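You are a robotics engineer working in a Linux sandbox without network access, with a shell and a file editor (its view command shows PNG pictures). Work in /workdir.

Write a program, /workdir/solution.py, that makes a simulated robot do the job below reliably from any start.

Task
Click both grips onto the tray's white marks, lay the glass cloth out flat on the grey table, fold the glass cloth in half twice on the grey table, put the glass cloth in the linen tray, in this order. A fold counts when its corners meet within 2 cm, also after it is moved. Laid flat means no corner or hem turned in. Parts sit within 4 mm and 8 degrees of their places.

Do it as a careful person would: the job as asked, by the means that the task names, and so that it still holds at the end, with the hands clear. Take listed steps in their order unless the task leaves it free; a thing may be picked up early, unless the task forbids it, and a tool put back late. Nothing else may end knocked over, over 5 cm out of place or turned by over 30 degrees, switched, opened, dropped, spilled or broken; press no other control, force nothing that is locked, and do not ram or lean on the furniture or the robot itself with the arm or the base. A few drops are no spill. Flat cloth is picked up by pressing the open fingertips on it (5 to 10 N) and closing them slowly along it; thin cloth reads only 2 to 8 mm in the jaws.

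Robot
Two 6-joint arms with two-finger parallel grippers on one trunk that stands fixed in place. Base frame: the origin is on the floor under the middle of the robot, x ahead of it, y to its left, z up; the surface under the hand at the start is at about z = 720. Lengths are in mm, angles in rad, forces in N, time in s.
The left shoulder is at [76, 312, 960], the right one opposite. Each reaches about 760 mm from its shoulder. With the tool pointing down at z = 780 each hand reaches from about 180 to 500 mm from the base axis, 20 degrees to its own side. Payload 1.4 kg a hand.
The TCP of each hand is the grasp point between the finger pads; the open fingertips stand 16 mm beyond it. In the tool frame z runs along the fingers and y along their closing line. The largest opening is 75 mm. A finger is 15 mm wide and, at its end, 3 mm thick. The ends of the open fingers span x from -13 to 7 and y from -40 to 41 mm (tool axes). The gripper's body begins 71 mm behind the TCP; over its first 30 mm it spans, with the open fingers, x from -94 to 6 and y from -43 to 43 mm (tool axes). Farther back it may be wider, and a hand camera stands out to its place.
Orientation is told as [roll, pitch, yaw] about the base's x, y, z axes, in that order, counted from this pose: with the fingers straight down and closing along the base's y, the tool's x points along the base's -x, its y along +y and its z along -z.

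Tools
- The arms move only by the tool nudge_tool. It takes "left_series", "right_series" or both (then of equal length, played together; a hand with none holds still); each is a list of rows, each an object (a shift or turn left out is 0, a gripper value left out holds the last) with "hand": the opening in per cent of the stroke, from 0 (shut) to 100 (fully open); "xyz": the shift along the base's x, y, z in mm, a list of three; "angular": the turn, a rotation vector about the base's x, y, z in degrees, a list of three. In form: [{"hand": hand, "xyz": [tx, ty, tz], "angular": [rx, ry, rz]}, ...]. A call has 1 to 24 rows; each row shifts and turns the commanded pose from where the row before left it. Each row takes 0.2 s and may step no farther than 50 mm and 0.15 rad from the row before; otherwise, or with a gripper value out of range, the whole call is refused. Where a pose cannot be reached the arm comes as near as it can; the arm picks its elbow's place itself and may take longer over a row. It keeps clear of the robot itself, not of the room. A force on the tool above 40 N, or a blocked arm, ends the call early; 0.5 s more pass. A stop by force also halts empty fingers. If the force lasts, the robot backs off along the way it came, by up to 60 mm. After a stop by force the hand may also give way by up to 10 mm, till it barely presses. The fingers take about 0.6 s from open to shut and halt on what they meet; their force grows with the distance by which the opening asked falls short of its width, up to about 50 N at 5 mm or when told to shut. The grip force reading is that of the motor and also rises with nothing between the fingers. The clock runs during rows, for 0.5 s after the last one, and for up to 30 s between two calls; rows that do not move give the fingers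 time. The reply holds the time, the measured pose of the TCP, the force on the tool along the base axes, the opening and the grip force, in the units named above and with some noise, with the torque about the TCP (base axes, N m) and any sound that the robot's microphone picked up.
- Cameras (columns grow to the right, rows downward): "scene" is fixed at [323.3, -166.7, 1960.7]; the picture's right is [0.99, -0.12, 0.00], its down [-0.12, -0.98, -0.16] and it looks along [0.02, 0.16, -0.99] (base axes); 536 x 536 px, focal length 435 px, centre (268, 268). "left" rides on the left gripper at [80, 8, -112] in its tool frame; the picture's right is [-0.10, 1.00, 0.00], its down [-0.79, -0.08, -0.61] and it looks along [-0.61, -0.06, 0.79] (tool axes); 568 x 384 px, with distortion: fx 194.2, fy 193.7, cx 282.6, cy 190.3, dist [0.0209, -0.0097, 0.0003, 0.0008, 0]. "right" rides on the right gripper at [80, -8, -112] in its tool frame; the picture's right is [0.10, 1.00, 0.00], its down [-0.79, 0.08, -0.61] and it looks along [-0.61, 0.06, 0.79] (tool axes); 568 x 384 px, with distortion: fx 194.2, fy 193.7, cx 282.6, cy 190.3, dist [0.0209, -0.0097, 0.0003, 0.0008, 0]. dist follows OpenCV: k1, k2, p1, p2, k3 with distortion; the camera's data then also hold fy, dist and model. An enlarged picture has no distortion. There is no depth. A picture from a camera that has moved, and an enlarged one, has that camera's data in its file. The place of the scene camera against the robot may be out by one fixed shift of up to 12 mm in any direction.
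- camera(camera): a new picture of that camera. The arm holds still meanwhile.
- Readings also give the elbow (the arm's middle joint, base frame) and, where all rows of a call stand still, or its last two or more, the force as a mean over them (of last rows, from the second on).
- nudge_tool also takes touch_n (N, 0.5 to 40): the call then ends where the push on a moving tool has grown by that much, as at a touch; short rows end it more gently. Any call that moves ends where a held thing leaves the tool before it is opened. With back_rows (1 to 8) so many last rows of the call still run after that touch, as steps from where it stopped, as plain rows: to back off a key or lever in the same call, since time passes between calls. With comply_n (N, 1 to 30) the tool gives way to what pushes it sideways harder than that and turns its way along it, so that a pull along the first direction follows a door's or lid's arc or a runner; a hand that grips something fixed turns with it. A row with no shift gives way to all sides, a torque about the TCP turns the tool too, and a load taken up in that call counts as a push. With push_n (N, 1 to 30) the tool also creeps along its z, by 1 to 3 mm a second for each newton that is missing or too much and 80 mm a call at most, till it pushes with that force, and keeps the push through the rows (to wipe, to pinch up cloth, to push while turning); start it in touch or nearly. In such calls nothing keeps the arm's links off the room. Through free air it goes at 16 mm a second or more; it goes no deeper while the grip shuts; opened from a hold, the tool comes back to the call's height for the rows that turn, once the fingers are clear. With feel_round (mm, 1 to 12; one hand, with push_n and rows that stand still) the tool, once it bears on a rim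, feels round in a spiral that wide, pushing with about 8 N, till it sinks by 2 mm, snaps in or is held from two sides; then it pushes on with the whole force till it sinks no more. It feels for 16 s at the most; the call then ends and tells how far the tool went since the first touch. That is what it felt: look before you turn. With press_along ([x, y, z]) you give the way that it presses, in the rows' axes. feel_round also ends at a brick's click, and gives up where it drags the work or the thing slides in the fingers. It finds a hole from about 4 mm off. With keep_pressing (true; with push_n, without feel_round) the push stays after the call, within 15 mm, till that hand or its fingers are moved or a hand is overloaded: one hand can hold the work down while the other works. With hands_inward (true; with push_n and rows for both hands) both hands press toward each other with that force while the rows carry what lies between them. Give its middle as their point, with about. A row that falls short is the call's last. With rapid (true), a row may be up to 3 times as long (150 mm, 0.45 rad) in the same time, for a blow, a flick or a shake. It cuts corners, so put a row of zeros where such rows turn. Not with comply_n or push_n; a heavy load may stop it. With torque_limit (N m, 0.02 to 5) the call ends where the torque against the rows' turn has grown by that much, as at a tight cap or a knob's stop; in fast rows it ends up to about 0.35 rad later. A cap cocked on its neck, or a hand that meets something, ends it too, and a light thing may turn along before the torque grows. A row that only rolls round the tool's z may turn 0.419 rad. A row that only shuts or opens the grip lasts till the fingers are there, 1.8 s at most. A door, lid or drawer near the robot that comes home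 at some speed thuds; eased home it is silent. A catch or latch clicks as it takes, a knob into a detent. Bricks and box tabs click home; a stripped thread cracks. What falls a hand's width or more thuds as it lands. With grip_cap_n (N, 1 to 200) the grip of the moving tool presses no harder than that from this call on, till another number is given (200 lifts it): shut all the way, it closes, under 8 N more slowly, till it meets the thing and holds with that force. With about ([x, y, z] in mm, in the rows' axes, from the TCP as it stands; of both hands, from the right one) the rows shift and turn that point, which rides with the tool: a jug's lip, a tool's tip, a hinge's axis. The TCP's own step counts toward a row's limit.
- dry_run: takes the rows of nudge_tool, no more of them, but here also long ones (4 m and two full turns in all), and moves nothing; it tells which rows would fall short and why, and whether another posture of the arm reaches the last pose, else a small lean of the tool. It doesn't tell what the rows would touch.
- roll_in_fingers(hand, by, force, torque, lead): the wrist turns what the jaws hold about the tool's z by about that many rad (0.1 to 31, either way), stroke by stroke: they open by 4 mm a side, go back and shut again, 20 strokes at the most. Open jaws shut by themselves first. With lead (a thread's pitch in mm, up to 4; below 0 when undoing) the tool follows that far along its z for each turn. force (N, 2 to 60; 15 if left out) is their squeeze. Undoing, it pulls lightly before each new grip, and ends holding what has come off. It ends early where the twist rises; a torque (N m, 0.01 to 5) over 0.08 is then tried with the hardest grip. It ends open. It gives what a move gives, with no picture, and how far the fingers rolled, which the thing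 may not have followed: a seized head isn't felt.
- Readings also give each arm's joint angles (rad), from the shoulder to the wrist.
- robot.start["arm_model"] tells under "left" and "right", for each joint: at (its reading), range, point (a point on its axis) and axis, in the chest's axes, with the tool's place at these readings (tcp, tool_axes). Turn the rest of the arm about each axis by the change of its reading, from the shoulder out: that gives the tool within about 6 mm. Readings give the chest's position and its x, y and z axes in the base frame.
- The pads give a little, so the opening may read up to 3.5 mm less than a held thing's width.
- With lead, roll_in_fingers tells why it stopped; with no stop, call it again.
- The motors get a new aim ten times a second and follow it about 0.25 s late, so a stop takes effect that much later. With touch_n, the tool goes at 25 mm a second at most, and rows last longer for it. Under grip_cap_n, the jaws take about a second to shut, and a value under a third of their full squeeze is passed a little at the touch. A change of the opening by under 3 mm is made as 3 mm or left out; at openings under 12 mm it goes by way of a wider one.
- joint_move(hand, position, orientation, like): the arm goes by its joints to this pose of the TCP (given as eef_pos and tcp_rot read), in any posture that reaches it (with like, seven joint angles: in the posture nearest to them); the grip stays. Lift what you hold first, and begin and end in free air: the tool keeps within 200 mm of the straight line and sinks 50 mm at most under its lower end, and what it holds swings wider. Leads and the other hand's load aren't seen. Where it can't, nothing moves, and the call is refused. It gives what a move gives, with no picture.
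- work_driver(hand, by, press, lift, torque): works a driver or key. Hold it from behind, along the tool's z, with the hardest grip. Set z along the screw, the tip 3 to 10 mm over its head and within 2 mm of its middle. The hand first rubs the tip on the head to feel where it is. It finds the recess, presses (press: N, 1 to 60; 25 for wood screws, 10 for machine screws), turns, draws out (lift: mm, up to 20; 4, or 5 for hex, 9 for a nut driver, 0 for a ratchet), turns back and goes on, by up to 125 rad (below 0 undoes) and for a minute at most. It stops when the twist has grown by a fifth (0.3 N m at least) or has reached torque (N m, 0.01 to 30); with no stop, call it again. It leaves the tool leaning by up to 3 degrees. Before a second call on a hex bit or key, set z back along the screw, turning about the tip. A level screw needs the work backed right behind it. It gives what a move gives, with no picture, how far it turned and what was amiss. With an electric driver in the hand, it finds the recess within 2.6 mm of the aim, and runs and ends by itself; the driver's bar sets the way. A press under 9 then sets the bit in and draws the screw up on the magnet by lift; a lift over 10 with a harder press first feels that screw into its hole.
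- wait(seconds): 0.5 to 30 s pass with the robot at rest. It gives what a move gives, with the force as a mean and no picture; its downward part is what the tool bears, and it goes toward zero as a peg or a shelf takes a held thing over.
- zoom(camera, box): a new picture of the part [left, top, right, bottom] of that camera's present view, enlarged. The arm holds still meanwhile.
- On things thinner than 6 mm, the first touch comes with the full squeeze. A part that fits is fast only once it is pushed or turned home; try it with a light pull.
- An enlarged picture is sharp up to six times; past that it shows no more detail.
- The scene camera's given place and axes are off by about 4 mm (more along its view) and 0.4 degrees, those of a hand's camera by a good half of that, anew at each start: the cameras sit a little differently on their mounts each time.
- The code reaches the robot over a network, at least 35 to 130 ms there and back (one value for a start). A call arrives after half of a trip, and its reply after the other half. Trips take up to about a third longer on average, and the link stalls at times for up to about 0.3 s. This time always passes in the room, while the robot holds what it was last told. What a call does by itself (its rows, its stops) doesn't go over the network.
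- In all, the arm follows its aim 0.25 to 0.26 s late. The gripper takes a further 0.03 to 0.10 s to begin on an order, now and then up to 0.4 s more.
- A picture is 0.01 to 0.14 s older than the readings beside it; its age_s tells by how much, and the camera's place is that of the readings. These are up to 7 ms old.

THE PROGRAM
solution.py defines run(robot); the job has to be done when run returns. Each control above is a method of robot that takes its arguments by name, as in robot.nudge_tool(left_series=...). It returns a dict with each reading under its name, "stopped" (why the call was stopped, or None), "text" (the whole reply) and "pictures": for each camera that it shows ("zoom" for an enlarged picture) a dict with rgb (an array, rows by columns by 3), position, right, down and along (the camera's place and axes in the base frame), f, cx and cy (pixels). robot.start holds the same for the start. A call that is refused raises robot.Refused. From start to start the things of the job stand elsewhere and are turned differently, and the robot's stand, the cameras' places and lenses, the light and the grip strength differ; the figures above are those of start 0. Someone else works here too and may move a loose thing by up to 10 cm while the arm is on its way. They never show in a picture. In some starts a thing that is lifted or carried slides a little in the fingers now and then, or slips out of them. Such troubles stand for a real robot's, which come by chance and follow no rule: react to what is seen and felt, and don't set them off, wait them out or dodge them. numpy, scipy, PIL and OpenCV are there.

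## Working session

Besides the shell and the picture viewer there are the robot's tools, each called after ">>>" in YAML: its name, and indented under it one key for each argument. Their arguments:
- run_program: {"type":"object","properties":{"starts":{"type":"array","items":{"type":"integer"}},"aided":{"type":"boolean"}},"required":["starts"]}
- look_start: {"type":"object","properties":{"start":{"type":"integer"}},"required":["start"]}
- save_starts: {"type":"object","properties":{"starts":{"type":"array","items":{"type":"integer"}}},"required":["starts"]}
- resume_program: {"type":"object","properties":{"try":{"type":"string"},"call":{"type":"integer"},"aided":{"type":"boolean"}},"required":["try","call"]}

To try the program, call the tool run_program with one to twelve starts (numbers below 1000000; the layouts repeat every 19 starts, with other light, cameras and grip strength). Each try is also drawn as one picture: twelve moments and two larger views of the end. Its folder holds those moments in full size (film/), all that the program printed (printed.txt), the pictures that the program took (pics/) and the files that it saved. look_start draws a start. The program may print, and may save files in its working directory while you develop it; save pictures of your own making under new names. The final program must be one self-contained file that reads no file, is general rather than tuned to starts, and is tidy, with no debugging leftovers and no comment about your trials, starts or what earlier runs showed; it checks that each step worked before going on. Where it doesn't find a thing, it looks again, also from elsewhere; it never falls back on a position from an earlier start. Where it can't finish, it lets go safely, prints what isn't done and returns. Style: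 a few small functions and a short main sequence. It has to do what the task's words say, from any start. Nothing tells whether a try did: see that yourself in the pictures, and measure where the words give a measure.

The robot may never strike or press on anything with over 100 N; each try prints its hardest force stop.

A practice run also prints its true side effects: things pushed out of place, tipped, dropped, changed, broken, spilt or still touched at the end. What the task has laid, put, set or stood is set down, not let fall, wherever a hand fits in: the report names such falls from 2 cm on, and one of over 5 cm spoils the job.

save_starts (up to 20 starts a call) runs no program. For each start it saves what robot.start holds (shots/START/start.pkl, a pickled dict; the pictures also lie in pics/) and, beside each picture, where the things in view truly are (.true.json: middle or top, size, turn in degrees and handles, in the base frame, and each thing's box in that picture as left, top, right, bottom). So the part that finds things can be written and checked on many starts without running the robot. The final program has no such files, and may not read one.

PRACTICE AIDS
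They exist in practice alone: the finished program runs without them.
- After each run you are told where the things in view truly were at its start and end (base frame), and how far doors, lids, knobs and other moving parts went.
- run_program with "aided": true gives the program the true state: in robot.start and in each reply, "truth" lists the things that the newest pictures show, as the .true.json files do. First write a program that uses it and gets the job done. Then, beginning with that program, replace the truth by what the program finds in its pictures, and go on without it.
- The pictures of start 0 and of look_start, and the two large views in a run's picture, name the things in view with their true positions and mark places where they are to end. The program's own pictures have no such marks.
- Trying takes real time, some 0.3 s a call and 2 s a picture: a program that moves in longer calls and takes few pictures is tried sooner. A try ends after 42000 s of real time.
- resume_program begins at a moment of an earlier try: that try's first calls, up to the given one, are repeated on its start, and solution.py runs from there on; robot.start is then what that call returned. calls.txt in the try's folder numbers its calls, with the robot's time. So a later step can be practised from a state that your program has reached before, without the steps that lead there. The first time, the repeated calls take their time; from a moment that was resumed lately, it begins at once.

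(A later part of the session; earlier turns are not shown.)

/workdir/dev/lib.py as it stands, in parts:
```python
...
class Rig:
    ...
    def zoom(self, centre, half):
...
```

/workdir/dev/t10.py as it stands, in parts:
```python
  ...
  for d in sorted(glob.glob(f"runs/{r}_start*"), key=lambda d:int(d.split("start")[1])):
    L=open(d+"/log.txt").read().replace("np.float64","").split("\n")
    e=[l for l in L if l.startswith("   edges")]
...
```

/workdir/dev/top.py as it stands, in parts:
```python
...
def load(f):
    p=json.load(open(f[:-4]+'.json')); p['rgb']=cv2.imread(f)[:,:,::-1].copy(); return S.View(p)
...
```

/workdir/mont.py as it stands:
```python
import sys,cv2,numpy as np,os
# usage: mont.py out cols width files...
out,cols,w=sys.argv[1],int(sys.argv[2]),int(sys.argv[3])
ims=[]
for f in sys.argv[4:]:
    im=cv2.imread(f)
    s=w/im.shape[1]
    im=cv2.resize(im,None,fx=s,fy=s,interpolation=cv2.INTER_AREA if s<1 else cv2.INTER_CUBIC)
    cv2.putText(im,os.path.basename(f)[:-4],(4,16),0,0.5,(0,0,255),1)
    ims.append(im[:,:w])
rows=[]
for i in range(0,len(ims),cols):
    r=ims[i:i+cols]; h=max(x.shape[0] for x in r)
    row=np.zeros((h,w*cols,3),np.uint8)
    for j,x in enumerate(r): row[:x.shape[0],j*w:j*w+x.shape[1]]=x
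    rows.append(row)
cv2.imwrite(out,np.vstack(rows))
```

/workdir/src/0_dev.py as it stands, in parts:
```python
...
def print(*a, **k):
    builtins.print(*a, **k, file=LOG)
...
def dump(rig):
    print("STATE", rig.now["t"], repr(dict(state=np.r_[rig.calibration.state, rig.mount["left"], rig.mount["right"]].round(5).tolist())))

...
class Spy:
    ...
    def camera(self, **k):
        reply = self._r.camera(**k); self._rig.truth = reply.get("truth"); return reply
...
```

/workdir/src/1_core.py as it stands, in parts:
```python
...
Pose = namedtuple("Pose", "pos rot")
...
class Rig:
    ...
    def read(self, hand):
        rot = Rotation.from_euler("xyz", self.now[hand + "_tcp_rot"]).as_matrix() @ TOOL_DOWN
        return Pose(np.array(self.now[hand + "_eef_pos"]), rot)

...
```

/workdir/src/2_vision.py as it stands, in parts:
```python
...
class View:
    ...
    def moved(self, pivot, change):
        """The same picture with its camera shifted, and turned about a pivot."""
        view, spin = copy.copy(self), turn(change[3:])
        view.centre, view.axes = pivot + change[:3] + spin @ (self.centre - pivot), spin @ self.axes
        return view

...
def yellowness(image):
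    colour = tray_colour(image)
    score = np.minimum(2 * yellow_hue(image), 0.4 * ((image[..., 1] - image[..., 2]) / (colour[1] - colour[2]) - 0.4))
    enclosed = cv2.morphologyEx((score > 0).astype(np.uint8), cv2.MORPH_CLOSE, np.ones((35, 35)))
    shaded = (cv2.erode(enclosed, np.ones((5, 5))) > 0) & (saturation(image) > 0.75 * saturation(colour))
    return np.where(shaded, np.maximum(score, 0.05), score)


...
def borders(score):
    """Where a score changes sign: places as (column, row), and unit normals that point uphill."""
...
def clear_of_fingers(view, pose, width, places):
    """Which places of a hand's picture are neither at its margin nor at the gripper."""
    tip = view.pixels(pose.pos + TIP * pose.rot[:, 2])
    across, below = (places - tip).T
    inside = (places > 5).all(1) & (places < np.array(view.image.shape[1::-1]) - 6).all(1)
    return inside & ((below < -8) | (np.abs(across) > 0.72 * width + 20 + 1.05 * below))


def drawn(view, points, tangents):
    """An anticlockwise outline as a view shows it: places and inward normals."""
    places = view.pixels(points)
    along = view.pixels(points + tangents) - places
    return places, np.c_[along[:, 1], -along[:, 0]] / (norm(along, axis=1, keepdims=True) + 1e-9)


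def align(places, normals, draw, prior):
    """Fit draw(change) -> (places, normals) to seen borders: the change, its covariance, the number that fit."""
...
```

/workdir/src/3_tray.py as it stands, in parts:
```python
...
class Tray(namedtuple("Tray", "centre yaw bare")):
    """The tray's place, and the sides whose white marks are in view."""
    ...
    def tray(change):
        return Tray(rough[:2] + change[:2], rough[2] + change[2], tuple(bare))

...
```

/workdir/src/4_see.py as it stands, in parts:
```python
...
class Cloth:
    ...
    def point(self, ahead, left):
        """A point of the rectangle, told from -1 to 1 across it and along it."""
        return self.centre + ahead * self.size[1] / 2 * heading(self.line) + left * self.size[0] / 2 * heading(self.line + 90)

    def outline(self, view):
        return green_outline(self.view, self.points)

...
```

View /workdir/m.png

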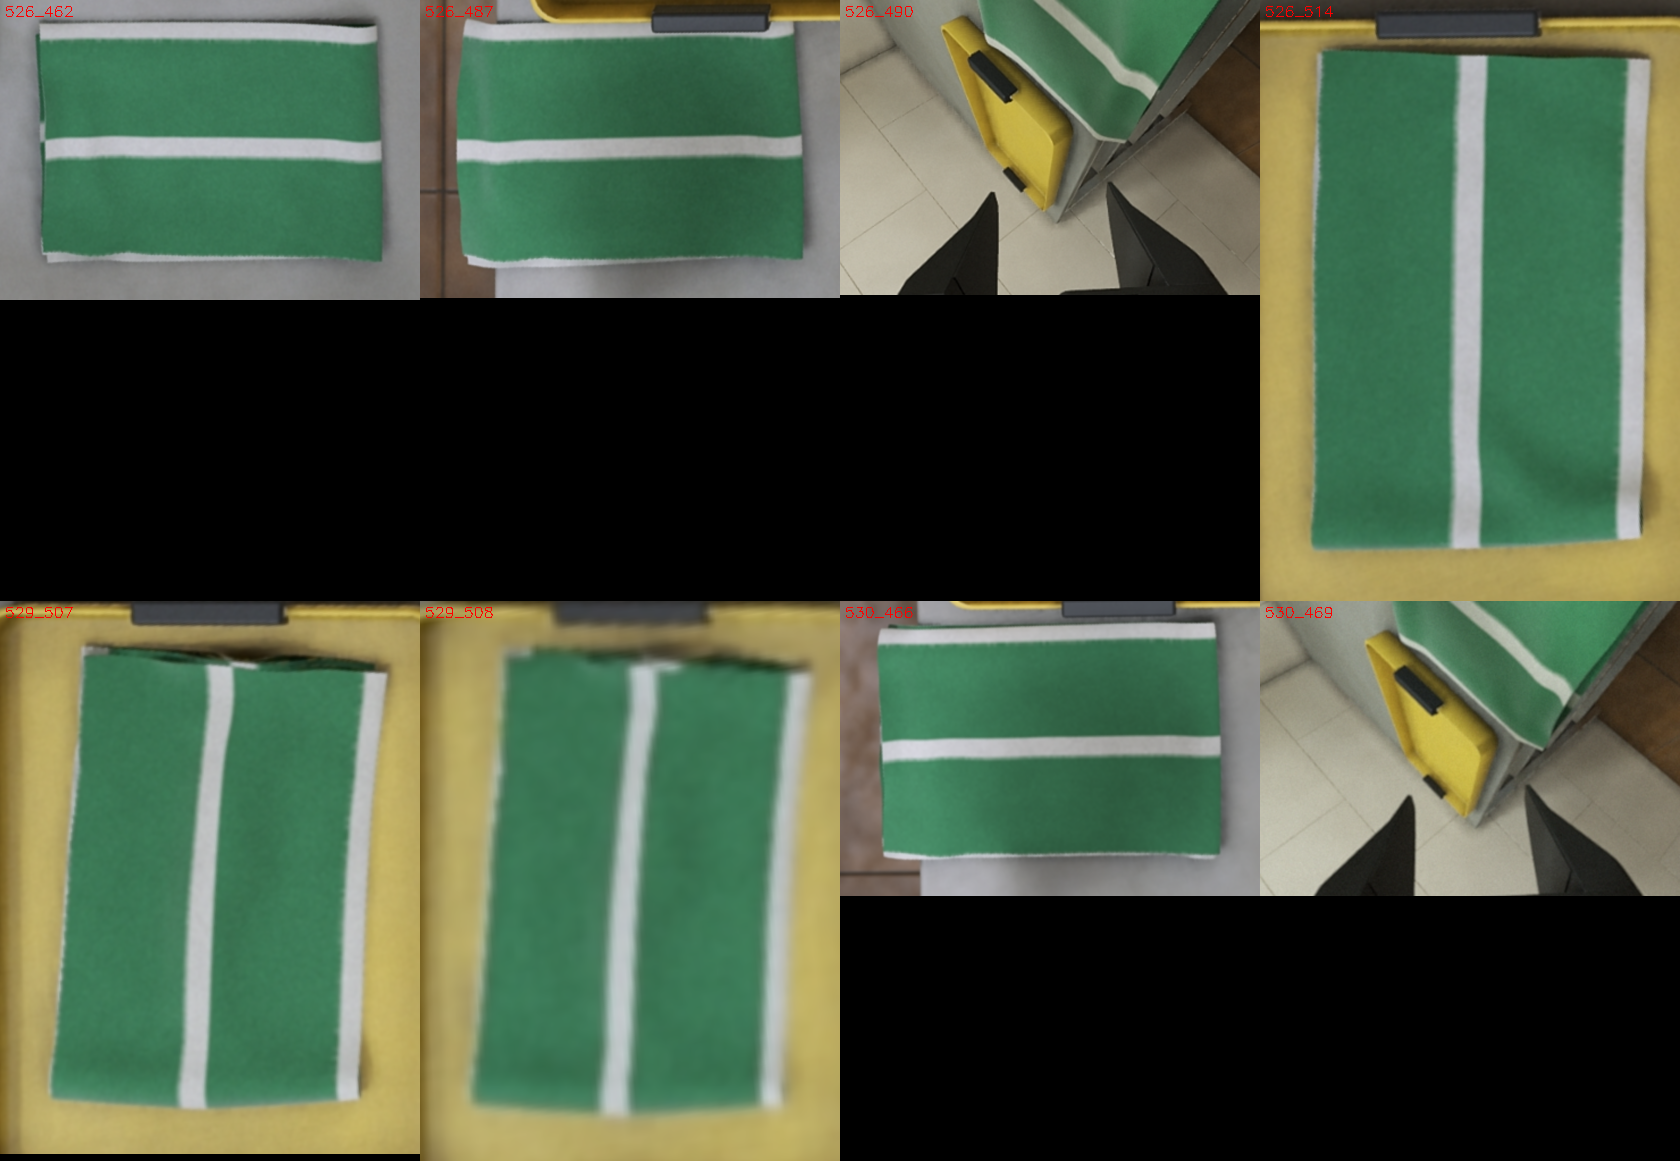

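```bash
cd /workdir && cat pp.py; grep -n "def peek" -A22 src/0_dev.py; for r in 198_start169 195_start150 188_start143 187_start131 185_start500 198_start168 198_start170; do echo $r; awk '/^STEP/{f=($0=="STEP stow")} f' runs/$r/log.txt | grep "locate\|peek under\|peek up\|peek shut\|peek hang\|LOOSE" | sed 's/np.float64//g; s/  */ /g' | cut -c1-220; done
```

```text
#!/usr/bin/env python3
# pp.py step cols width pick RUN:start ... : chosen pictures (python slice/list of indexes among peeks+close+cloth) of a step
import sys,glob,subprocess
step,cols,width,pick,*runs=sys.argv[1:]
kind="peek"
if ":" in step: step,kind=step.split(":")
files=[]
for r in runs:
    run,s,*nth=r.split(":")
    d=f"runs/{run}_start{s}"
    pics=sorted(glob.glob(d+"/d[0-9]*.png"))
    cloths=[i for i,p in enumerate(pics) if p.endswith("_cloth.png")]
    steps,k=[],-1
    for l in open(d+"/log.txt"):
        if "TRUE cloth" in l:k+=1
        if l.startswith("STEP "+step):steps.append(k)
    if not steps: continue
    k=steps[int(nth[0]) if nth else (1 if step=="spread" else 0)]
    part=pics[cloths[k]+1:cloths[k+1]+1 if k+1<len(cloths) else None]
    part=[p for p in part if any(x in p for x in kind.split(",")) or p.endswith("_cloth.png")]
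    files+=[part[int(i)] for i in pick.split(",")] if pick!="all" else part
subprocess.run(["python3","mont.py","m.png",cols,width,*files])
print(len(files))
58:def peek(rig, hands, tag=""):
59-    for h in hands:
60-        save("peek", rig.robot.zoom(camera=h, box=BOX)["pictures"]["zoom"]["rgb"])
61-    if not hands: save("peek", rig.look((450, -100), 420).image)
62-    for h in list(hands) + ["left"]:
63-        rig.glance(h); c = true_things(rig, "glass cloth")
64-        if c: break
65-    c = np.array(c[0]["own_corners"]) if c else np.zeros((4, 3))
66-    print("   peek", tag, [rig.pose(h).pos.round().astype(int).tolist() for h in hands], "c0", c[0].astype(int), "0-3", (c[0] - c[3]).astype(int), "1-2", (c[1] - c[2]).astype(int), "0-1", (c[0] - c[1]).astype(int), "3-2", (c[3] - c[2]).astype(int))
67-# DEV-END
68-# DEV-BEGIN
69-def var(rig, bit):
70-    if not hasattr(rig, "bits"):
71-        rig.bits = int(abs(rig.scene.centre[0]) * 10) % 4; print("   BITS", rig.bits & 1, rig.bits >> 1)
72-    return rig.bits >> bit & 1
73-# DEV-END
74-# DEV-BEGIN
75-class Spy:
76-    def __init__(self, robot, rig): self._r, self._rig = robot, rig
77-    def __getattr__(self, name): return getattr(self._r, name)
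78-    def camera(self, **k):
79-        reply = self._r.camera(**k); self._rig.truth = reply.get("truth"); return reply
80-# DEV-END
198_start169
 locate#76 left chg [3.7 5.2 6.1] [ 1.1 -1. 0.3] err [-10.9 2.8 -6.4] [0.2 1.3 3. ] sd [3.3 2. 3.3] [0.4 0.4 0.5] fit 226 / 380 chi 0.4
 LOOSE 192 226
 peek under [[337, 517, 726]] c0 [271 548 700] 0-3 [ 6 0 -3] 1-2 [ 7 -7 -8] 0-1 [-7 4 -3] 3-2 [-6 -3 -8]
 peek up [[339, 515, 762]] c0 [276 555 723] 0-3 [5 0 1] 1-2 [ 4 -8 -30] 0-1 [-1 11 21] 3-2 [ -2 3 -10]
 peek shut 3.8 [[336, 533, 742]] c0 [283 555 725] 0-3 [ 5 -1 -2] 1-2 [ 1 -7 -30] 0-1 [ 7 9 19] 3-2 [ 3 3 -9]
 peek hang [[484, 379, 992]] c0 [456 428 995] 0-3 [21 5 1] 1-2 [ 79 12 -254] 0-1 [-53 14 257] 3-2 [ 5 21 2]
195_start150
 locate#74 left chg [4.2 4.8 2.3] [ 0.5 -1.5 0.6] err [-13.9 -3.2 -1.9] [1. 1.6 2. ] sd [1.8 1.6 1.5] [0.3 0.3 0.3] fit 195 / 384 chi 5.4
 peek under [[336, 512, 727]] c0 [266 546 703] 0-3 [-2 -1 -2] 1-2 [-1 -7 -4] 0-1 [-5 4 -3] 3-2 [-4 -2 -5]
 peek up [[336, 511, 762]] c0 [272 551 715] 0-3 [-1 0 -3] 1-2 [ 1 -7 -16] 0-1 [-3 8 6] 3-2 [-1 1 -7]
 peek shut 3.8 [[334, 528, 743]] c0 [274 551 730] 0-3 [-1 -2 -3] 1-2 [ 3 -6 -13] 0-1 [-4 5 9] 3-2 [ 0 1 -1]
 peek hang [[477, 395, 990]] c0 [ 456 459 1000] 0-3 [ 8 -1 -5] 1-2 [48 38 2] 0-1 [-21 -8 7] 3-2 [19 31 14]
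188_start143
 locate#79 left chg [ 7.1 5.3 14. ] [-0.5 -4.6 1.7] err [-14.8 -21.7 -11.3] [ 2. 2.3 -3.9] sd [3.2 2. 3.1] [0.5 0.4 0.5] fit 204 / 419 chi 1.9
 LOOSE 14 204
 peek under [[320, 508, 727]] c0 [273 520 722] 0-3 [ 5 -5 -2] 1-2 [ 7 -6 -5] 0-1 [-8 2 1] 3-2 [-6 1 -2]
 peek up [[323, 508, 762]] c0 [273 520 722] 0-3 [ 4 -5 -1] 1-2 [ 7 -6 -5] 0-1 [-8 2 1] 3-2 [-5 1 -3]
 peek shut 3.3 [[320, 526, 744]] c0 [275 521 728] 0-3 [ 3 -6 -3] 1-2 [ 6 -5 -12] 0-1 [-8 1 7] 3-2 [-5 2 -2]
 peek hang [[483, 395, 987]] c0 [497 469 971] 0-3 [31 6 1] 1-2 [57 5 -1] 0-1 [-20 9 3] 3-2 [6 8 1]
187_start131
 locate#72 left chg [3.4 9.5 8.2] [ 0.4 -3.4 1.8] err [-13.2 -6.6 -6.3] [1.5 3.6 0.8] sd [3.3 2.2 3.2] [0.5 0.4 0.5] fit 210 / 410 chi 1.5
 LOOSE 38 210
 peek under [[332, 512, 728]] c0 [256 526 723] 0-3 [ 7 -1 -1] 1-2 [ 4 -13 -6] 0-1 [-6 6 2] 3-2 [-9 -6 -3]
 peek up [[331, 510, 762]] c0 [256 526 723] 0-3 [ 7 -2 -1] 1-2 [ 4 -13 -5] 0-1 [-6 6 2] 3-2 [-9 -5 -2]
 peek shut 5.0 [[329, 528, 743]] c0 [258 529 725] 0-3 [ 6 -2 0] 1-2 [ 3 -12 -9] 0-1 [-5 7 4] 3-2 [-8 -3 -5]
 peek hang [[487, 395, 987]] c0 [477 475 977] 0-3 [40 22 19] 1-2 [63 30 11] 0-1 [-23 3 4] 3-2 [ 0 11 -4]
185_start500
 locate#73 left chg [3.2 3.5 2.3] [ 0.2 -1.8 0.7] err [ 0.9 -14.5 0.6] [-0.9 1.6 0.8] sd [1.8 1.7 1.5] [0.3 0.3 0.3] fit 191 / 346 chi 4.8
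 peek under [[337, 513, 726]] c0 [256 541 713] 0-3 [-8 -6 4] 1-2 [ -4 -10 -2] 0-1 [-8 3 0] 3-2 [-4 -1 -6]
 peek up [[337, 511, 763]] c0 [257 544 725] 0-3 [-9 -8 -2] 1-2 [ -4 -9 -11] 0-1 [-8 3 4] 3-2 [-3 2 -5]
 peek shut 4.7 [[333, 529, 743]] c0 [261 544 727] 0-3 [-11 -8 -4] 1-2 [ -5 -7 -18] 0-1 [-7 2 4] 3-2 [ -1 3 -10]
 peek hang [[469, 399, 985]] c0 [441 477 987] 0-3 [20 23 -3] 1-2 [49 64 19] 0-1 [-27 0 -3] 3-2 [ 2 41 19]
198_start168
 locate#82 left chg [ 0.9 -1.5 2. ] [-0.4 -0.3 0. ] err [-9.1 6.1 -5.8] [ 2.2 -2.1 -0. ] sd [1.6 1.2 1.5] [0.3 0.3 0.3] fit 219 / 371 chi 0.9
 peek under [[338, 524, 725]] c0 [266 545 712] 0-3 [-2 -5 4] 1-2 [ 1 -12 -1] 0-1 [-7 5 0] 3-2 [-4 -2 -5]
 peek up [[339, 522, 760]] c0 [268 547 719] 0-3 [-2 -9 -5] 1-2 [ 1 -13 -13] 0-1 [-6 6 5] 3-2 [-3 2 -3]
 peek shut 4.0 [[336, 540, 742]] c0 [272 548 725] 0-3 [-5 -8 -3] 1-2 [ -1 -9 -13] 0-1 [-6 3 8] 3-2 [-2 2 -2]
 peek hang [[483, 379, 989]] c0 [464 441 986] 0-3 [28 21 0] 1-2 [50 39 0] 0-1 [-18 -1 5] 3-2 [ 4 17 5]
198_start170
 locate#75 left chg [2.5 0.5 1.8] [-0.1 -0.9 0.2] err [ -2.8 -10.1 -9.6] [ 1. 0.4 -0.8] sd [1.5 1.7 1.6] [0.3 0.5 0.3] fit 146 / 287 chi 1.7
 peek under [[339, 410, 727]] c0 [265 444 713] 0-3 [-6 -3 1] 1-2 [ 1 -6 -12] 0-1 [-10 3 0] 3-2 [ -3 0 -13]
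 peek up [[340, 410, 763]] c0 [267 446 731] 0-3 [-6 -4 -4] 1-2 [ 1 2 -21] 0-1 [-8 3 8] 3-2 [-1 9 -9]
 peek shut 4.0 [[335, 427, 743]] c0 [269 446 737] 0-3 [-7 0 -8] 1-2 [ -2 9 -34] 0-1 [-8 1 11] 3-2 [ -3 10 -15]
 peek hang [[473, 288, 986]] c0 [430 343 976] 0-3 [ 4 2 -6] 1-2 [62 45 22] 0-1 [-55 -16 -17] 3-2 [ 3 27 11]
```

```bash
cd /workdir && python3 pp.py stow 6 300 0,1,2 198:169 195:150 188:143 187:131 185:500 198:168 197:158 195:149 198:170 198:171 187:128 195:155
```

```text
36
```

View /workdir/m.png

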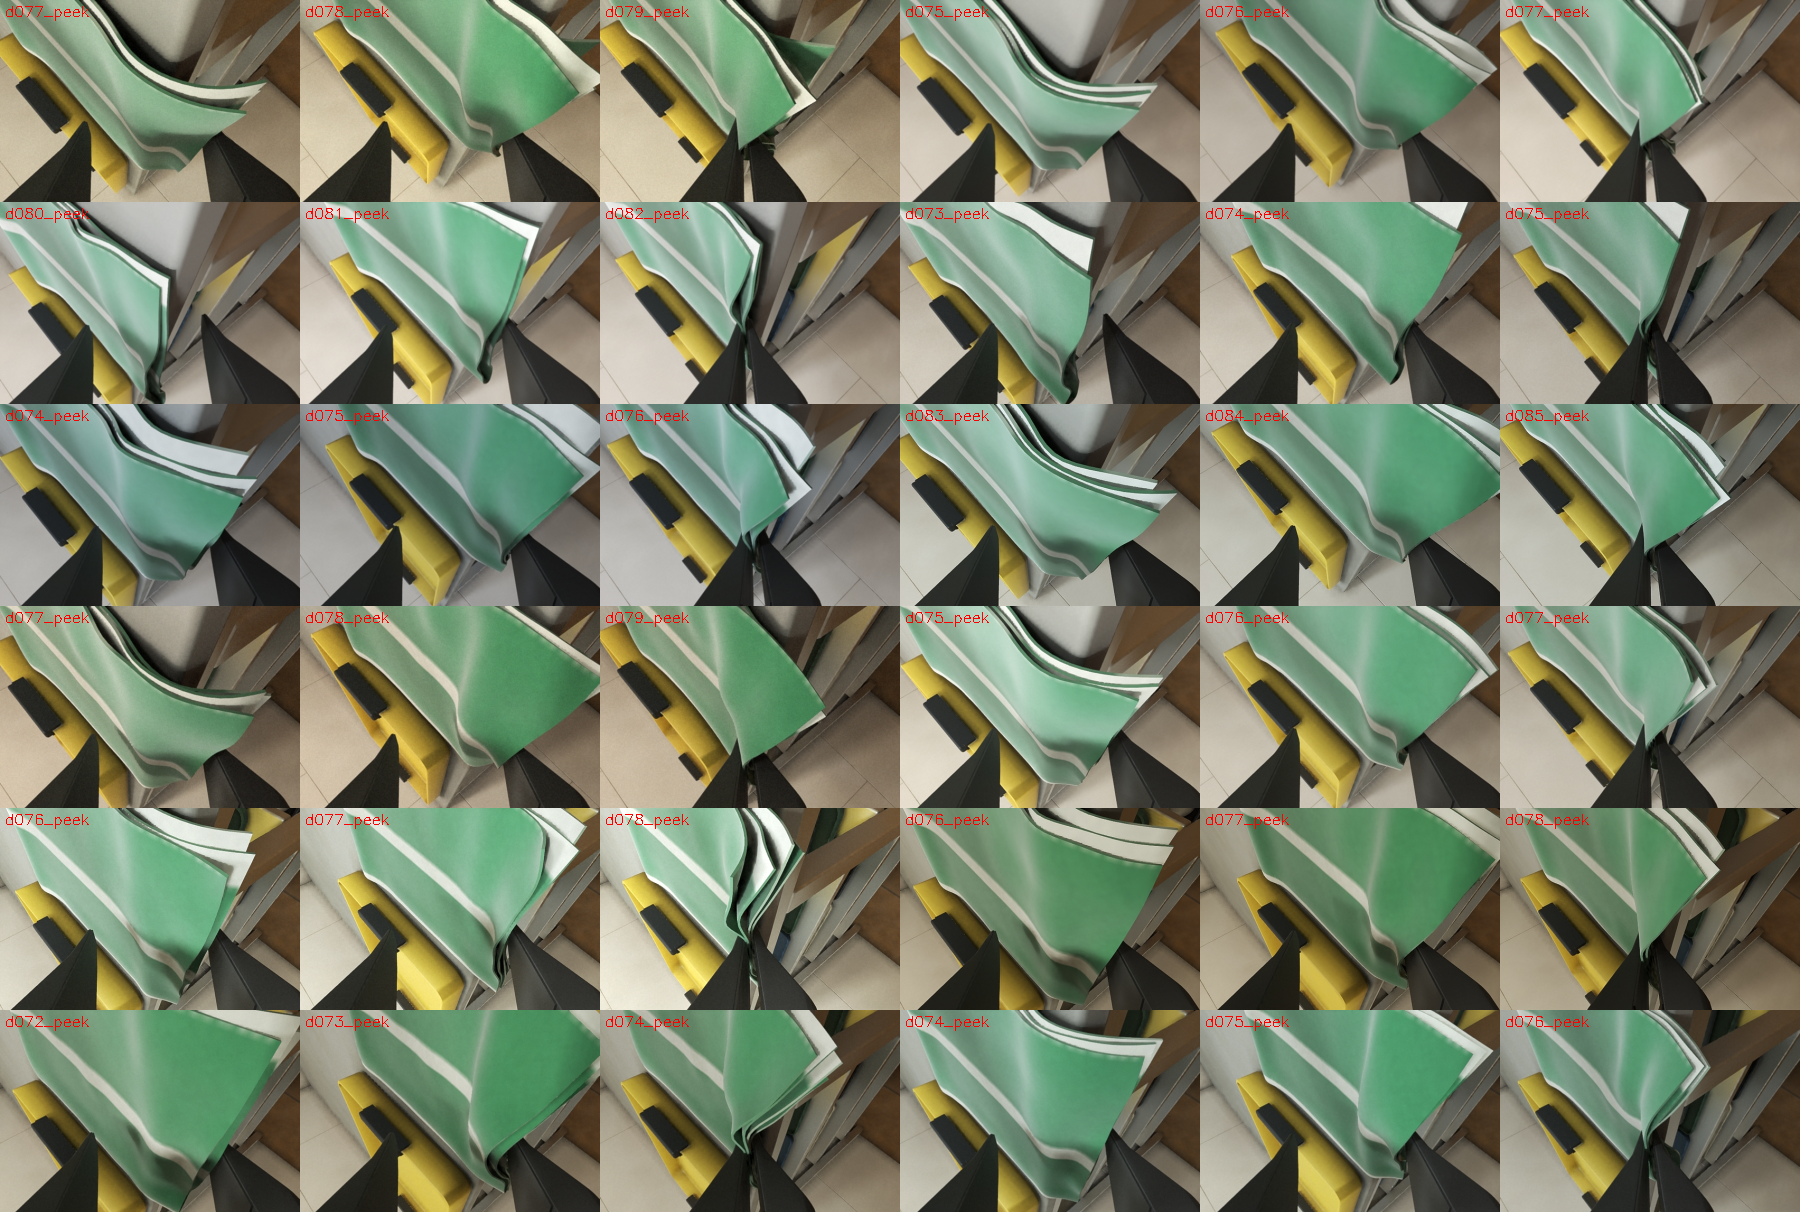

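```bash
cd /workdir && grep -n "^BOX" src/0_dev.py; cat > dev/look.py <<'E'
import cv2
def run(robot):
    r = robot.zoom(camera="left", box=[150, 40, 420, 230])
    cv2.imwrite("peek.png", r["pictures"]["zoom"]["rgb"][:, :, ::-1])
    print(robot.start["left_grip_width"], robot.start["left_eef_pos"], robot.start["left_contact_force"])
    for cam in ("left", "scene"):
        for t in robot.camera(camera=cam).get("truth") or []:
            if "cloth" in str(t)[:60]: print(str(t)[:400])
E
cp dev/look.py solution.py; grep -n "def true_things" -A6 src/0_dev.py
```

```text
57:BOX = [150, 60, 420, 240]
29:def true_things(rig, name):
30-    rig = rig or (RIG[0] if RIG else None)
31-    return [x for x in (getattr(rig, "truth", None) or []) if x["name"] == name]
32-
33-def true_corners(rig):
34-    for t in true_things(rig, "glass cloth"):
35-        c = np.array(t["own_corners"])
```

>>> resume_program:
  try: "199_start526"
  call: 455
  aided: true

```text
start 526: the program ran to its end; ended at 494 s after 3 calls; force stops 0; side effects: glass cloth is still touched; picture: runs/200_start526/film.png
truly, at the start (base frame, mm): linen tray middle [394.0, 358.0, 740.0], turned -94.0 degrees; tray grip middle [346.0, 382.0, 736.0], turned -94.0 degrees; tray grip middle [443.0, 335.0, 736.0], turned -94.0 degrees; glass cloth middle [439.0, -168.0, 738.0], its own corners [[384.0, -54.0, 721.0], [526.0, -78.0, 721.0], [432.0, -200.0, 743.0], [275.0, -260.0, 722.0]], 30% lying open; grey table top [547.0, 39.0, 720.0], turned -90.0 degrees; linen tray top [394.0, 358.0, 725.0], turned -4.0 degrees
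truly, at the end (base frame, mm): linen tray middle [619.0, 367.0, 740.0], turned -89.0 degrees; tray grip middle [456.0, 365.0, 759.0], turned -89.0 degrees; tray grip middle [782.0, 370.0, 759.0], turned -89.0 degrees; glass cloth middle [355.0, 426.0, 729.0], its own corners [[272.0, 518.0, 771.0], [276.0, 520.0, 762.0], [276.0, 500.0, 778.0], [277.0, 509.0, 778.0]], 23% lying open; grey table top [547.0, 39.0, 720.0], turned -90.0 degrees; linen tray top [619.0, 367.0, 725.0], turned 1.0 degrees
4.8 [344.9, 501.5, 764.2] [3.3, 2.9, -2.7]
{'name': 'glass cloth', 'centre': [355.0, 426.0, 729.0], 'corners': [[428.0, 537.0, 762.0], [272.0, 518.0, 771.0], [280.0, 302.0, 733.0], [448.0, 311.0, 725.0]], 'top_z': 778.0, 'own_corners': [[272.0, 518.0, 771.0], [276.0, 520.0, 762.0], [276.0, 500.0, 778.0], [277.0, 509.0, 778.0]], 'lies_open': 0.23}
{'name': 'glass cloth', 'centre': [355.0, 426.0, 729.0], 'corners': [[428.0, 536.0, 762.0], [272.0, 518.0, 771.0], [280.0, 302.0, 733.0], [448.0, 311.0, 725.0]], 'top_z': 778.0, 'own_corners': [[272.0, 518.0, 771.0], [276.0, 520.0, 762.0], [276.0, 500.0, 778.0], [277.0, 509.0, 778.0]], 'lies_open': 0.23}
```

>>> resume_program:
  try: "199_start526"
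  call: 450
  aided: true

```text
start 526: the program ran to its end; ended at 482 s after 3 calls; force stops 0; side effects: none; picture: runs/201_start526/film.png
truly, at the start (base frame, mm): linen tray middle [394.0, 358.0, 740.0], turned -94.0 degrees; tray grip middle [346.0, 382.0, 736.0], turned -94.0 degrees; tray grip middle [443.0, 335.0, 736.0], turned -94.0 degrees; glass cloth middle [439.0, -168.0, 738.0], its own corners [[384.0, -54.0, 721.0], [526.0, -78.0, 721.0], [432.0, -200.0, 743.0], [275.0, -260.0, 722.0]], 30% lying open; grey table top [547.0, 39.0, 720.0], turned -90.0 degrees; linen tray top [394.0, 358.0, 725.0], turned -4.0 degrees
truly, at the end (base frame, mm): linen tray middle [619.0, 367.0, 740.0], turned -89.0 degrees; tray grip middle [456.0, 365.0, 759.0], turned -89.0 degrees; tray grip middle [782.0, 370.0, 759.0], turned -89.0 degrees; glass cloth middle [355.0, 432.0, 722.0], its own corners [[266.0, 544.0, 713.0], [272.0, 538.0, 714.0], [274.0, 547.0, 716.0], [272.0, 547.0, 712.0]], 26% lying open; grey table top [547.0, 39.0, 720.0], turned -90.0 degrees; linen tray top [619.0, 367.0, 725.0], turned 1.0 degrees; draining tray middle [462.0, 329.0, 487.0], turned -90.0 degrees
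75.0 [347.1, 528.6, 728.6] [1.2, 4.2, -2.7]
{'name': 'glass cloth', 'centre': [355.0, 432.0, 722.0], 'corners': [[439.0, 548.0, 704.0], [266.0, 544.0, 713.0], [280.0, 303.0, 734.0], [448.0, 312.0, 725.0]], 'top_z': 735.0, 'own_corners': [[266.0, 544.0, 713.0], [272.0, 538.0, 714.0], [274.0, 547.0, 716.0], [272.0, 547.0, 712.0]], 'lies_open': 0.26}
{'name': 'glass cloth', 'centre': [355.0, 432.0, 722.0], 'corners': [[439.0, 548.0, 704.0], [266.0, 544.0, 713.0], [280.0, 303.0, 734.0], [448.0, 312.0, 725.0]], 'top_z': 735.0, 'own_corners': [[266.0, 544.0, 713.0], [272.0, 538.0, 714.0], [274.0, 547.0, 716.0], [272.0, 547.0, 712.0]], 'lies_open': 0.26}
```

>>> resume_program:
  try: "199_start526"
  call: 457
  aided: true

```text
start 526: the program ran to its end; ended at 502 s after 3 calls; force stops 0; side effects: glass cloth is still touched; picture: runs/202_start526/film.png
truly, at the start (base frame, mm): linen tray middle [394.0, 358.0, 740.0], turned -94.0 degrees; tray grip middle [346.0, 382.0, 736.0], turned -94.0 degrees; tray grip middle [443.0, 335.0, 736.0], turned -94.0 degrees; glass cloth middle [439.0, -168.0, 738.0], its own corners [[384.0, -54.0, 721.0], [526.0, -78.0, 721.0], [432.0, -200.0, 743.0], [275.0, -260.0, 722.0]], 30% lying open; grey table top [547.0, 39.0, 720.0], turned -90.0 degrees; linen tray top [394.0, 358.0, 725.0], turned -4.0 degrees
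truly, at the end (base frame, mm): linen tray middle [619.0, 367.0, 740.0], turned -89.0 degrees; tray grip middle [456.0, 365.0, 759.0], turned -89.0 degrees; tray grip middle [782.0, 370.0, 759.0], turned -89.0 degrees; glass cloth middle [483.0, 366.0, 867.0], its own corners [[438.0, 424.0, 978.0], [481.0, 438.0, 981.0], [427.0, 403.0, 980.0], [431.0, 412.0, 982.0]], 6% lying open; grey table top [547.0, 39.0, 720.0], turned -90.0 degrees; linen tray top [619.0, 367.0, 725.0], turned 1.0 degrees
4.8 [480.0, 371.1, 984.0] [7.4, 3.2, 1.4]
{'name': 'glass cloth', 'centre': [484.0, 366.0, 867.0], 'corners': [[443.0, 429.0, 980.0], [427.0, 310.0, 948.0], [500.0, 283.0, 890.0], [513.0, 447.0, 769.0]], 'top_z': 992.0, 'own_corners': [[443.0, 429.0, 980.0], [482.0, 438.0, 981.0], [428.0, 405.0, 979.0], [432.0, 415.0, 982.0]], 'lies_open': 0.06}
{'name': 'glass cloth', 'centre': [484.0, 366.0, 867.0], 'corners': [[439.0, 426.0, 979.0], [427.0, 310.0, 949.0], [499.0, 283.0, 890.0], [515.0, 448.0, 769.0]], 'top_z': 992.0, 'own_corners': [[439.0, 426.0, 979.0], [481.0, 438.0, 981.0], [427.0, 403.0, 980.0], [431.0, 412.0, 982.0]], 'lies_open': 0.06}
```

>>> resume_program:
  try: "199_start526"
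  call: 459
  aided: true

```text
start 526: the program ran to its end; ended at 512 s after 3 calls; force stops 0; side effects: glass cloth is still touched; picture: runs/203_start526/film.png
truly, at the start (base frame, mm): linen tray middle [394.0, 358.0, 740.0], turned -94.0 degrees; tray grip middle [346.0, 382.0, 736.0], turned -94.0 degrees; tray grip middle [443.0, 335.0, 736.0], turned -94.0 degrees; glass cloth middle [439.0, -168.0, 738.0], its own corners [[384.0, -54.0, 721.0], [526.0, -78.0, 721.0], [432.0, -200.0, 743.0], [275.0, -260.0, 722.0]], 30% lying open; grey table top [547.0, 39.0, 720.0], turned -90.0 degrees; linen tray top [394.0, 358.0, 725.0], turned -4.0 degrees
truly, at the end (base frame, mm): linen tray middle [619.0, 367.0, 740.0], turned -89.0 degrees; tray grip middle [456.0, 365.0, 759.0], turned -89.0 degrees; tray grip middle [782.0, 370.0, 759.0], turned -89.0 degrees; glass cloth middle [624.0, 365.0, 730.0], its own corners [[711.0, 439.0, 770.0], [724.0, 435.0, 759.0], [679.0, 435.0, 755.0], [693.0, 435.0, 766.0]], 24% lying open; grey table top [547.0, 39.0, 720.0], turned -90.0 degrees; linen tray top [619.0, 367.0, 725.0], turned 1.0 degrees
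5.0 [703.1, 376.1, 757.3] [-10.1, -2.5, 1.9]
{'name': 'glass cloth', 'centre': [624.0, 365.0, 730.0], 'corners': [[724.0, 436.0, 743.0], [500.0, 445.0, 732.0], [504.0, 278.0, 729.0], [739.0, 283.0, 745.0]], 'top_z': 770.0, 'own_corners': [[711.0, 439.0, 770.0], [724.0, 435.0, 759.0], [679.0, 435.0, 755.0], [693.0, 435.0, 766.0]], 'lies_open': 0.24}
{'name': 'glass cloth', 'centre': [624.0, 365.0, 730.0], 'corners': [[724.0, 436.0, 743.0], [500.0, 445.0, 732.0], [504.0, 278.0, 729.0], [739.0, 283.0, 745.0]], 'top_z': 770.0, 'own_corners': [[711.0, 439.0, 770.0], [724.0, 435.0, 759.0], [679.0, 435.0, 755.0], [693.0, 435.0, 766.0]], 'lies_open': 0.24}
```

```bash
cd /workdir && cp final_v2.py solution.py; for r in 201 200 202 203; do cp runs/${r}_start526/peek.png /tmp/k$r.png; done; python3 mont.py m.png 2 640 /tmp/k201.png /tmp/k200.png /tmp/k202.png /tmp/k203.png
```

```text
(no output)
```

View /workdir/m.png

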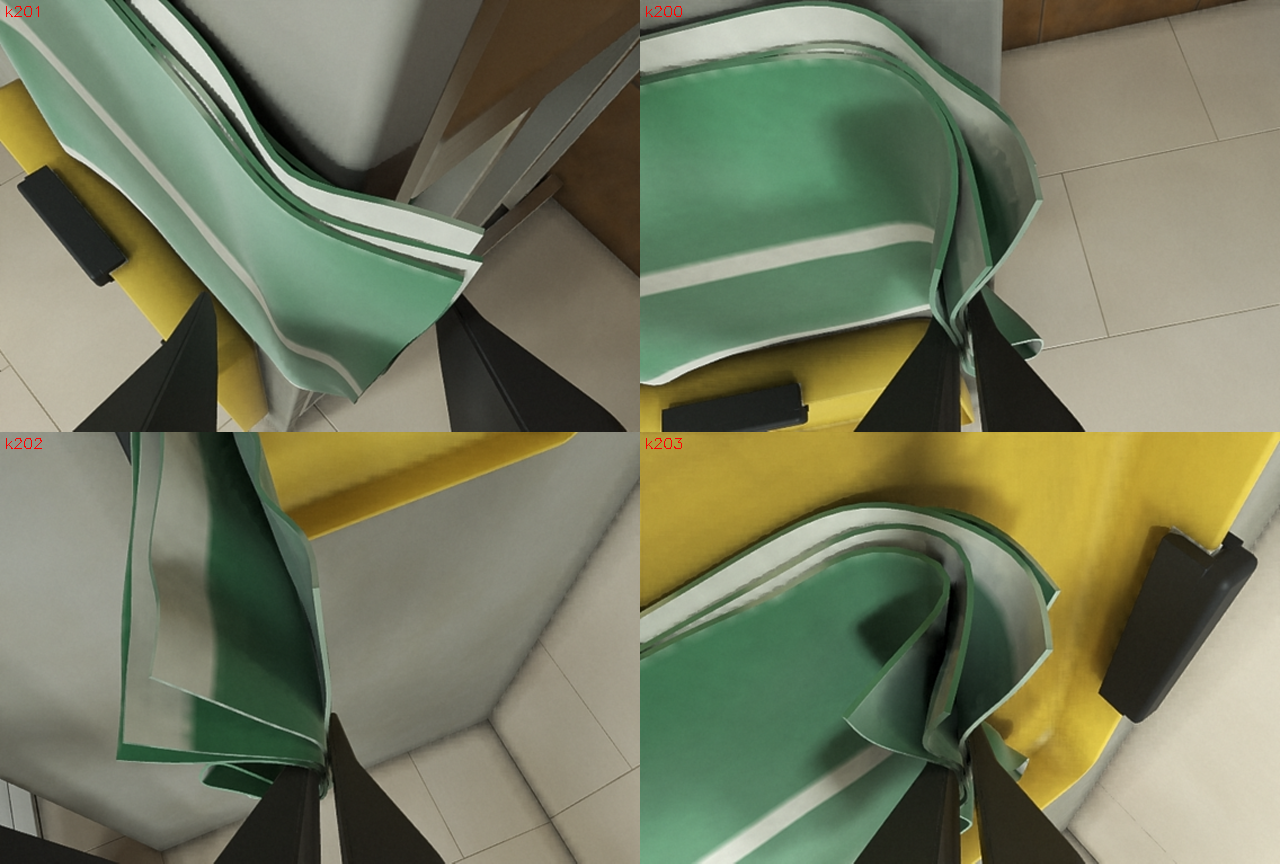

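```bash
cd /workdir; grep -n "   tray\|STATE" runs/198_start170/log.txt | tail -8 | cut -c1-420; grep -n "def dump" -A14 src/0_dev.py; cat runs/198_start170/pics/$(ls runs/198_start170/pics | grep left.json | tail -2 | head -1)
```

```text
176:   tray [619.5 284.5] -0.44 [([624.0, 295.0, 740.0], 0.0)]
178:STATE 412.7 {'state': [0.0183, -0.0064, 0.01145, -0.04577, 0.01748, 0.01781, -0.02681, 0.01101, 0.00408, 0.01884, -0.02478, -0.09591, -4.0336, -6.57469, -0.03722, -0.64633, -0.49725, -0.37896, 0.002, -0.1255, -0.00374]}
193:   tray [619.6 284.5] -0.44 [([624.0, 295.0, 740.0], 0.0)]
195:STATE 437.6 {'state': [0.0156, 0.00402, 0.02325, -0.04457, 0.01485, 0.01227, -0.02649, 0.01139, 0.0043, 0.01817, -0.02467, -0.09555, -3.9377, -6.71567, 0.18839, -0.64633, -0.49725, -0.37896, 0.002, -0.1255, -0.00374]}
214:   tray [619.5 284.5] -0.44 [([624.0, 295.0, 740.0], 0.0)]
216:STATE 484.9 {'state': [0.01543, 0.00291, 0.01913, -0.04514, 0.00252, 0.00858, -0.02639, 0.01117, 0.00491, 0.01786, -0.02466, -0.09546, -3.85022, -6.70955, 0.23371, -0.64633, -0.49725, -0.37896, 0.002, -0.1255, -0.00374]}
220:   tray [619.5 284.5] -0.44 [([624.0, 295.0, 740.0], 0.0)]
222:   tray [453.5 272.5] 2.51 [([457.0, 282.0, 740.0], 3.0)]
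39:def dump(rig):
40-    print("STATE", rig.now["t"], repr(dict(state=np.r_[rig.calibration.state, rig.mount["left"], rig.mount["right"]].round(5).tolist())))
41-
42-def true_grips(rig, tag=""):
43-    trays = [t for t in true_things(rig, "linen tray") if "centre" in t]
44-    for g in true_things(rig, "tray grip"):
45-        if trays and (not tag or g["centre"][2] > 740):
46-            t = trays[0]; d = np.array(g["centre"]) - t["centre"]
47-            print("   TRUE grip", tag, "in tray", np.array([d @ heading(t["yaw"] + 90), d @ heading(t["yaw"] + 180)]), g["foot_top_z"], "yaw", wrap(g["yaw"] - t["yaw"], 180), "tilt", g["tilt"], "tray", t["centre"][:2], t["yaw"] + 90)
48-# DEV-END
49-
50-# DEV-BEGIN
51-def restore(rig, state):
52-    rig.calibration.state = np.array(state[:15]); rig.calibration.spread *= 0.15
53-    if len(state) > 15: rig.mount = {"left": np.array(state[15:18]), "right": np.array(state[18:21])}
{"position": [671.0, 419.7, 835.4], "right": [0.8668, -0.0761, 0.4928], "down": [-0.4604, -0.5015, 0.7325], "along": [0.1913, -0.8618, -0.4698], "f": 194.2, "cx": 282.6, "cy": 190.3, "fy": 193.7, "dist": [0.0209, -0.0097, 0.0003, 0.0008, 0], "model": "radial", "age_s": 0.078}
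```

```bash
cd /workdir && cat > dev/u32.py <<'E'
import re,glob,sys,json,numpy as np,cv2
sys.path.insert(0,'dev'); from top import S,load
num=lambda s:[float(x) for x in re.findall(r'-?\d+\.?\d*(?:e-?\d+)?',s.replace('float64',''))]
CAM=np.array([[-0.10,1.0,0],[-0.79,-0.08,-0.61],[-0.61,-0.06,0.79]]).T
u,_,v=np.linalg.svd(CAM); CAM=u@v
rows=[]
for d in sorted(glob.glob('runs/18[5-8]_start*')+glob.glob('runs/19[5-8]*_start*')+glob.glob('runs/2??_start*')):
    try: t=open(d+'/log.txt').read()
    except: continue
    if 'peek low' not in t or 'edges' not in t: continue
    i=t.index('peek low')
    tl=num([l for l in t[:i].split('\n') if l.startswith('   tray')][-1]); tray=S.Tray(np.array(tl[:2]),tl[2],())
    st=np.array(num([l for l in t[:i].split('\n') if l.startswith('STATE')][-1])[1:])
    tcp=np.array(num(t[i:].split('\n')[0])[:3])
    fs=[f for f in sorted(glob.glob(d+'/pics/*_left.json')) if (lambda p:p['position'][0]>640 and p['position'][2]<900 and p['along'][1]<-.6)(json.load(open(f)))]
    f=fs[-1][:-5]+'.png'; view=load(f)
    rot=view.axes@CAM.T; read=view.centre-rot@[80,8,-112]
    view=view.moved(read,np.r_[rot@st[15:18]+tcp-read,0,0,0])
    pl,no=S.borders(S.yellowness(view.image)); cl=S.clear_of_fingers(view,S.Pose(tcp,rot),4,pl)
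    P,T=tray.outline(view)
    ch,cov,fit=S.align(pl[cl],no[cl],lambda c:S.drawn(view.moved(tcp,c),P,T),np.diag([9,9,9,.05,.05,.05])**2)
    C=lambda l:np.array(num(l)[:12]).reshape(4,3)
    a=C([l for l in t[:t.index('STEP slide')].split('\n') if 'TRUE cloth' in l][-1]); b=C([l for l in t[i:].split('\n') if 'TRUE cloth' in l][0])
    dL=(b[[0,3,2],0]-b[1,0])+(a[[0,3,2],1]-a[1,1])*-1
    rows.append((tcp[2]+ch[2]-741.5,d[5:],(tcp+ch[:3]-tray.point(0,0,0))[:2].round(),np.sqrt(np.diag(cov))[:3].round(1),fit,dL,round(b[1,0]-tray.centre[0]),f))
for r in sorted(rows,key=lambda r:r[0]): print(round(r[0],1),*r[1:-1])
json.dump([r[-1] for r in rows],open('/tmp/low.json','w'))
E
python3 dev/u32.py; python3 mont.py m.png 4 420 $(python3 -c "import json;print(*json.load(open('/tmp/low.json'))[-12:])")
```

```text
9.7 185_start506 [81. 25.] [7.8 1.  4.9] 196 [-3. -6. -9.] 129
10.4 185_start119 [80. 16.] [7.3 8.7 4.7] 126 [-3. -2. -1.] 132
10.6 188_start140 [81. 15.] [7.2 8.7 4.7] 122 [ -2.  -9. -11.] 137
11.0 188_start146 [83. 15.] [7.5 8.8 4.7] 125 [1. 2. 4.] 148
11.5 197_start147 [82.  6.] [6.7 8.4 4.6] 108 [-4. -2. -2.] 135
12.2 187_start133 [83. 16.] [7.9 8.9 4.9] 121 [-3. -7. -7.] 156
12.4 195_start147 [81. 14.] [7.1 8.7 4.8] 117 [ -1.  -2. -12.] 132
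12.7 198_start156 [78.  1.] [6.8 8.3 4.5] 106 [  0.  -7. -10.] 148
13.6 185_start116 [82. 16.] [7.7 8.9 5. ] 122 [ -5.  -7. -11.] 144
14.6 195_start127 [81. 15.] [7.8 9.  5.5] 124 [ 1. -5. -3.] 129
14.8 195_start148 [81. 18.] [7.8 9.  5.6] 130 [ -5.  -9. -10.] 130
15.4 195_start143 [81. 18.] [7.7 9.  5.6] 127 [ -1.  -6. -12.] 152
15.4 185_start500 [81. 13.] [7.9 9.  5.5] 124 [-18.  -9. -11.] 130
15.6 187_start131 [86. 18.] [7.4 8.8 4.4] 110 [7. 4. 0.] 141
15.7 187_start134 [82. 13.] [7.1 8.8 2.9] 153 [ -1. -10. -11.] 119
15.7 185_start104 [80. 12.] [6.8 8.7 2.7] 145 [-1. -3. -2.] 131
15.8 188_start142 [85. 13.] [8.2 9.  5. ] 116 [ -5. -11. -17.] 142
15.9 197_start156 [81. -1.] [6.8 8.5 4.6] 104 [ -1. -34. -16.] 162
16.5 197_start162 [81.  1.] [7.  8.7 2.9] 130 [-6. -7. -8.] 119
16.6 188_start144 [84. 12.] [7.6 9.  3.1] 146 [-4. -6. -7.] 119
16.9 198_start147 [83.  1.] [6.2 8.5 5.2] 109 [-3. -3. -3.] 136
17.6 195_start155 [85. 16.] [7.2 9.  6.1] 16 [ 0.  1. -1.] 140
17.9 185_start114 [82. 13.] [7.3 9.  3.2] 148 [-5. -6. -8.] 126
18.3 198_start168 [82.  3.] [6.4 8.4 4.5] 106 [ -3.  -8. -11.] 134
18.3 187_start128 [82. 14.] [7.1 8.7 4.8] 113 [-2. -5. -4.] 156
18.5 185_start511 [84. 16.] [7.2 8.8 4.8] 111 [ 0. -6. -3.] 149
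18.5 197_start158 [85.  1.] [6.4 8.5 4.4] 105 [-5. -3. -6.] 170
18.7 187_start138 [83. 16.] [7.6 8.8 5.1] 122 [ 1. -2. -3.] 139
18.8 187_start135 [79. 12.] [7.4 9.  3.1] 151 [ -6. -12. -14.] 146
18.8 197_start522 [80. -4.] [5.8 8.2 2.5] 149 [-3.  3. -3.] 152
18.8 198_start173 [79. -0.] [5.8 8.2 2.5] 150 [ -5.  -6. -10.] 134
18.9 187_start130 [84. 14.] [7.5 8.9 5.3] 117 [-4. -8. -7.] 134
19.0 185_start117 [79. 17.] [7.2 8.5 6.5] 11 [4. 3. 4.] 118
19.0 198_start167 [79. -6.] [5.5 8.1 2.3] 154 [ -2.  -7. -10.] 129
19.1 197_start159 [80.  3.] [6.1 6.2 3.2] 178 [-3. -4. -4.] 100
19.2 185_start115 [83. 13.] [6.7 8.7 2.8] 176 [ -3. -11.  -9.] 151
19.2 187_start129 [82. 16.] [7.5 9.  3.2] 153 [ -5.  -9. -11.] 119
19.2 197_start165 [85.  4.] [6.3 8.5 4.6] 103 [  0. -10. -13.] 161
19.4 197_start164 [80.  7.] [6.  8.3 2.5] 161 [ -3.  -4. -10.] 115
19.4 198_start166 [79.  4.] [4.2 5.  2.1] 206 [-2. -5. -9.] 106
19.7 185_start112 [85. 14.] [7.2 8.8 5.3] 116 [-4. -6. -8.] 145
19.7 195_start149 [85. 17.] [7.  8.7 4.8] 120 [-5. -6. -3.] 136
19.9 188_start145 [82. 17.] [6.8 8.7 3. ] 158 [-3. -5. -8.] 119
19.9 197_start163 [80.  0.] [7.  8.6 3.2] 149 [-1.  4. -3.] 131
20.0 188_start384 [82. 19.] [7.3 8.9 2.9] 162 [ 0. -4. -7.] 118
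20.1 188_start127 [86. 17.] [7.1 8.8 5.1] 118 [-1. -1. -3.] 143
20.2 195_start144 [82. 16.] [7.4 9.  3.2] 157 [ -3.  -6. -11.] 120
20.4 187_start132 [81. 13.] [5.8 8.4 2.5] 173 [ -2.  -7. -10.] 126
20.5 198_start171 [84. -0.] [6.6 8.5 3. ] 124 [-3. -4. -9.] 151
20.6 195_start151 [86. 13.] [6.6 8.7 3.1] 161 [ -5. -13. -17.] 132
20.6 188_start128 [85. 13.] [7.6 9.  5.6] 123 [ -1.  -7. -10.] 140
20.6 198_start170 [77.  3.] [5.9 8.2 2.3] 171 [-2. -6. -4.] 139
20.7 198_start172 [83. -3.] [5.4 8.2 2.6] 155 [-2. -5. -4.] 141
20.9 197_start160 [80.  3.] [6.5 8.5 2.7] 156 [ -1.  -5. -10.] 124
21.1 195_start150 [85. 13.] [7.5 9.  5.9] 116 [ 3. 12. 11.] 144
21.3 185_start103 [84. 17.] [7.  8.8 2.9] 153 [-4. -6. -6.] 144
21.4 198_start169 [84. -1.] [5.9 8.4 5.8] 33 [222. 220. 222.] -89
21.4 187_start136 [85. 16.] [7.4 9.  6. ] 16 [-2. -7. -7.] 140
22.7 188_start141 [83. 16.] [6.6 8.6 2.7] 174 [ -4.  -8. -12.] 119
23.3 187_start137 [82. 13.] [7.1 8.8 2.9] 177 [28. 18. 15.] 103
23.9 195_start152 [86. 14.] [7.4 9.  3.3] 167 [ -4.  -7. -13.] 158
24.0 198_start175 [81. -2.] [5.7 8.2 2.4] 159 [-6. -8. -9.] 148
24.3 195_start154 [84. 17.] [7.2 8.9 3.1] 177 [ 0. -3. -6.] 126
24.7 185_start118 [83. 18.] [7.3 9.  3.2] 162 [ 0. -2. -1.] 141
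24.9 195_start153 [84. 16.] [6.9 8.8 3.1] 176 [-1. -5. -6.] 146
25.1 198_start174 [80.  4.] [5.7 8.2 2.9] 53 [-2. -3. -2.] 126
25.4 197_start157 [83.  0.] [8.  9.  5.9] 3 [-3. -2. -4.] 142
25.5 197_start161 [80. -3.] [5.8 8.2 2.5] 161 [ -1. -11. -15.] 140
25.6 188_start137 [86. 15.] [7.5 9.  3.3] 137 [ -3. -10. -13.] 140
28.5 188_start143 [92. 17.] [9. 9. 9.] 0 [-3.  9. 12.] 123
30.6 188_start139 [84. 13.] [5.7 8.4 2.5] 184 [ -3.  -8. -11.] 136
```

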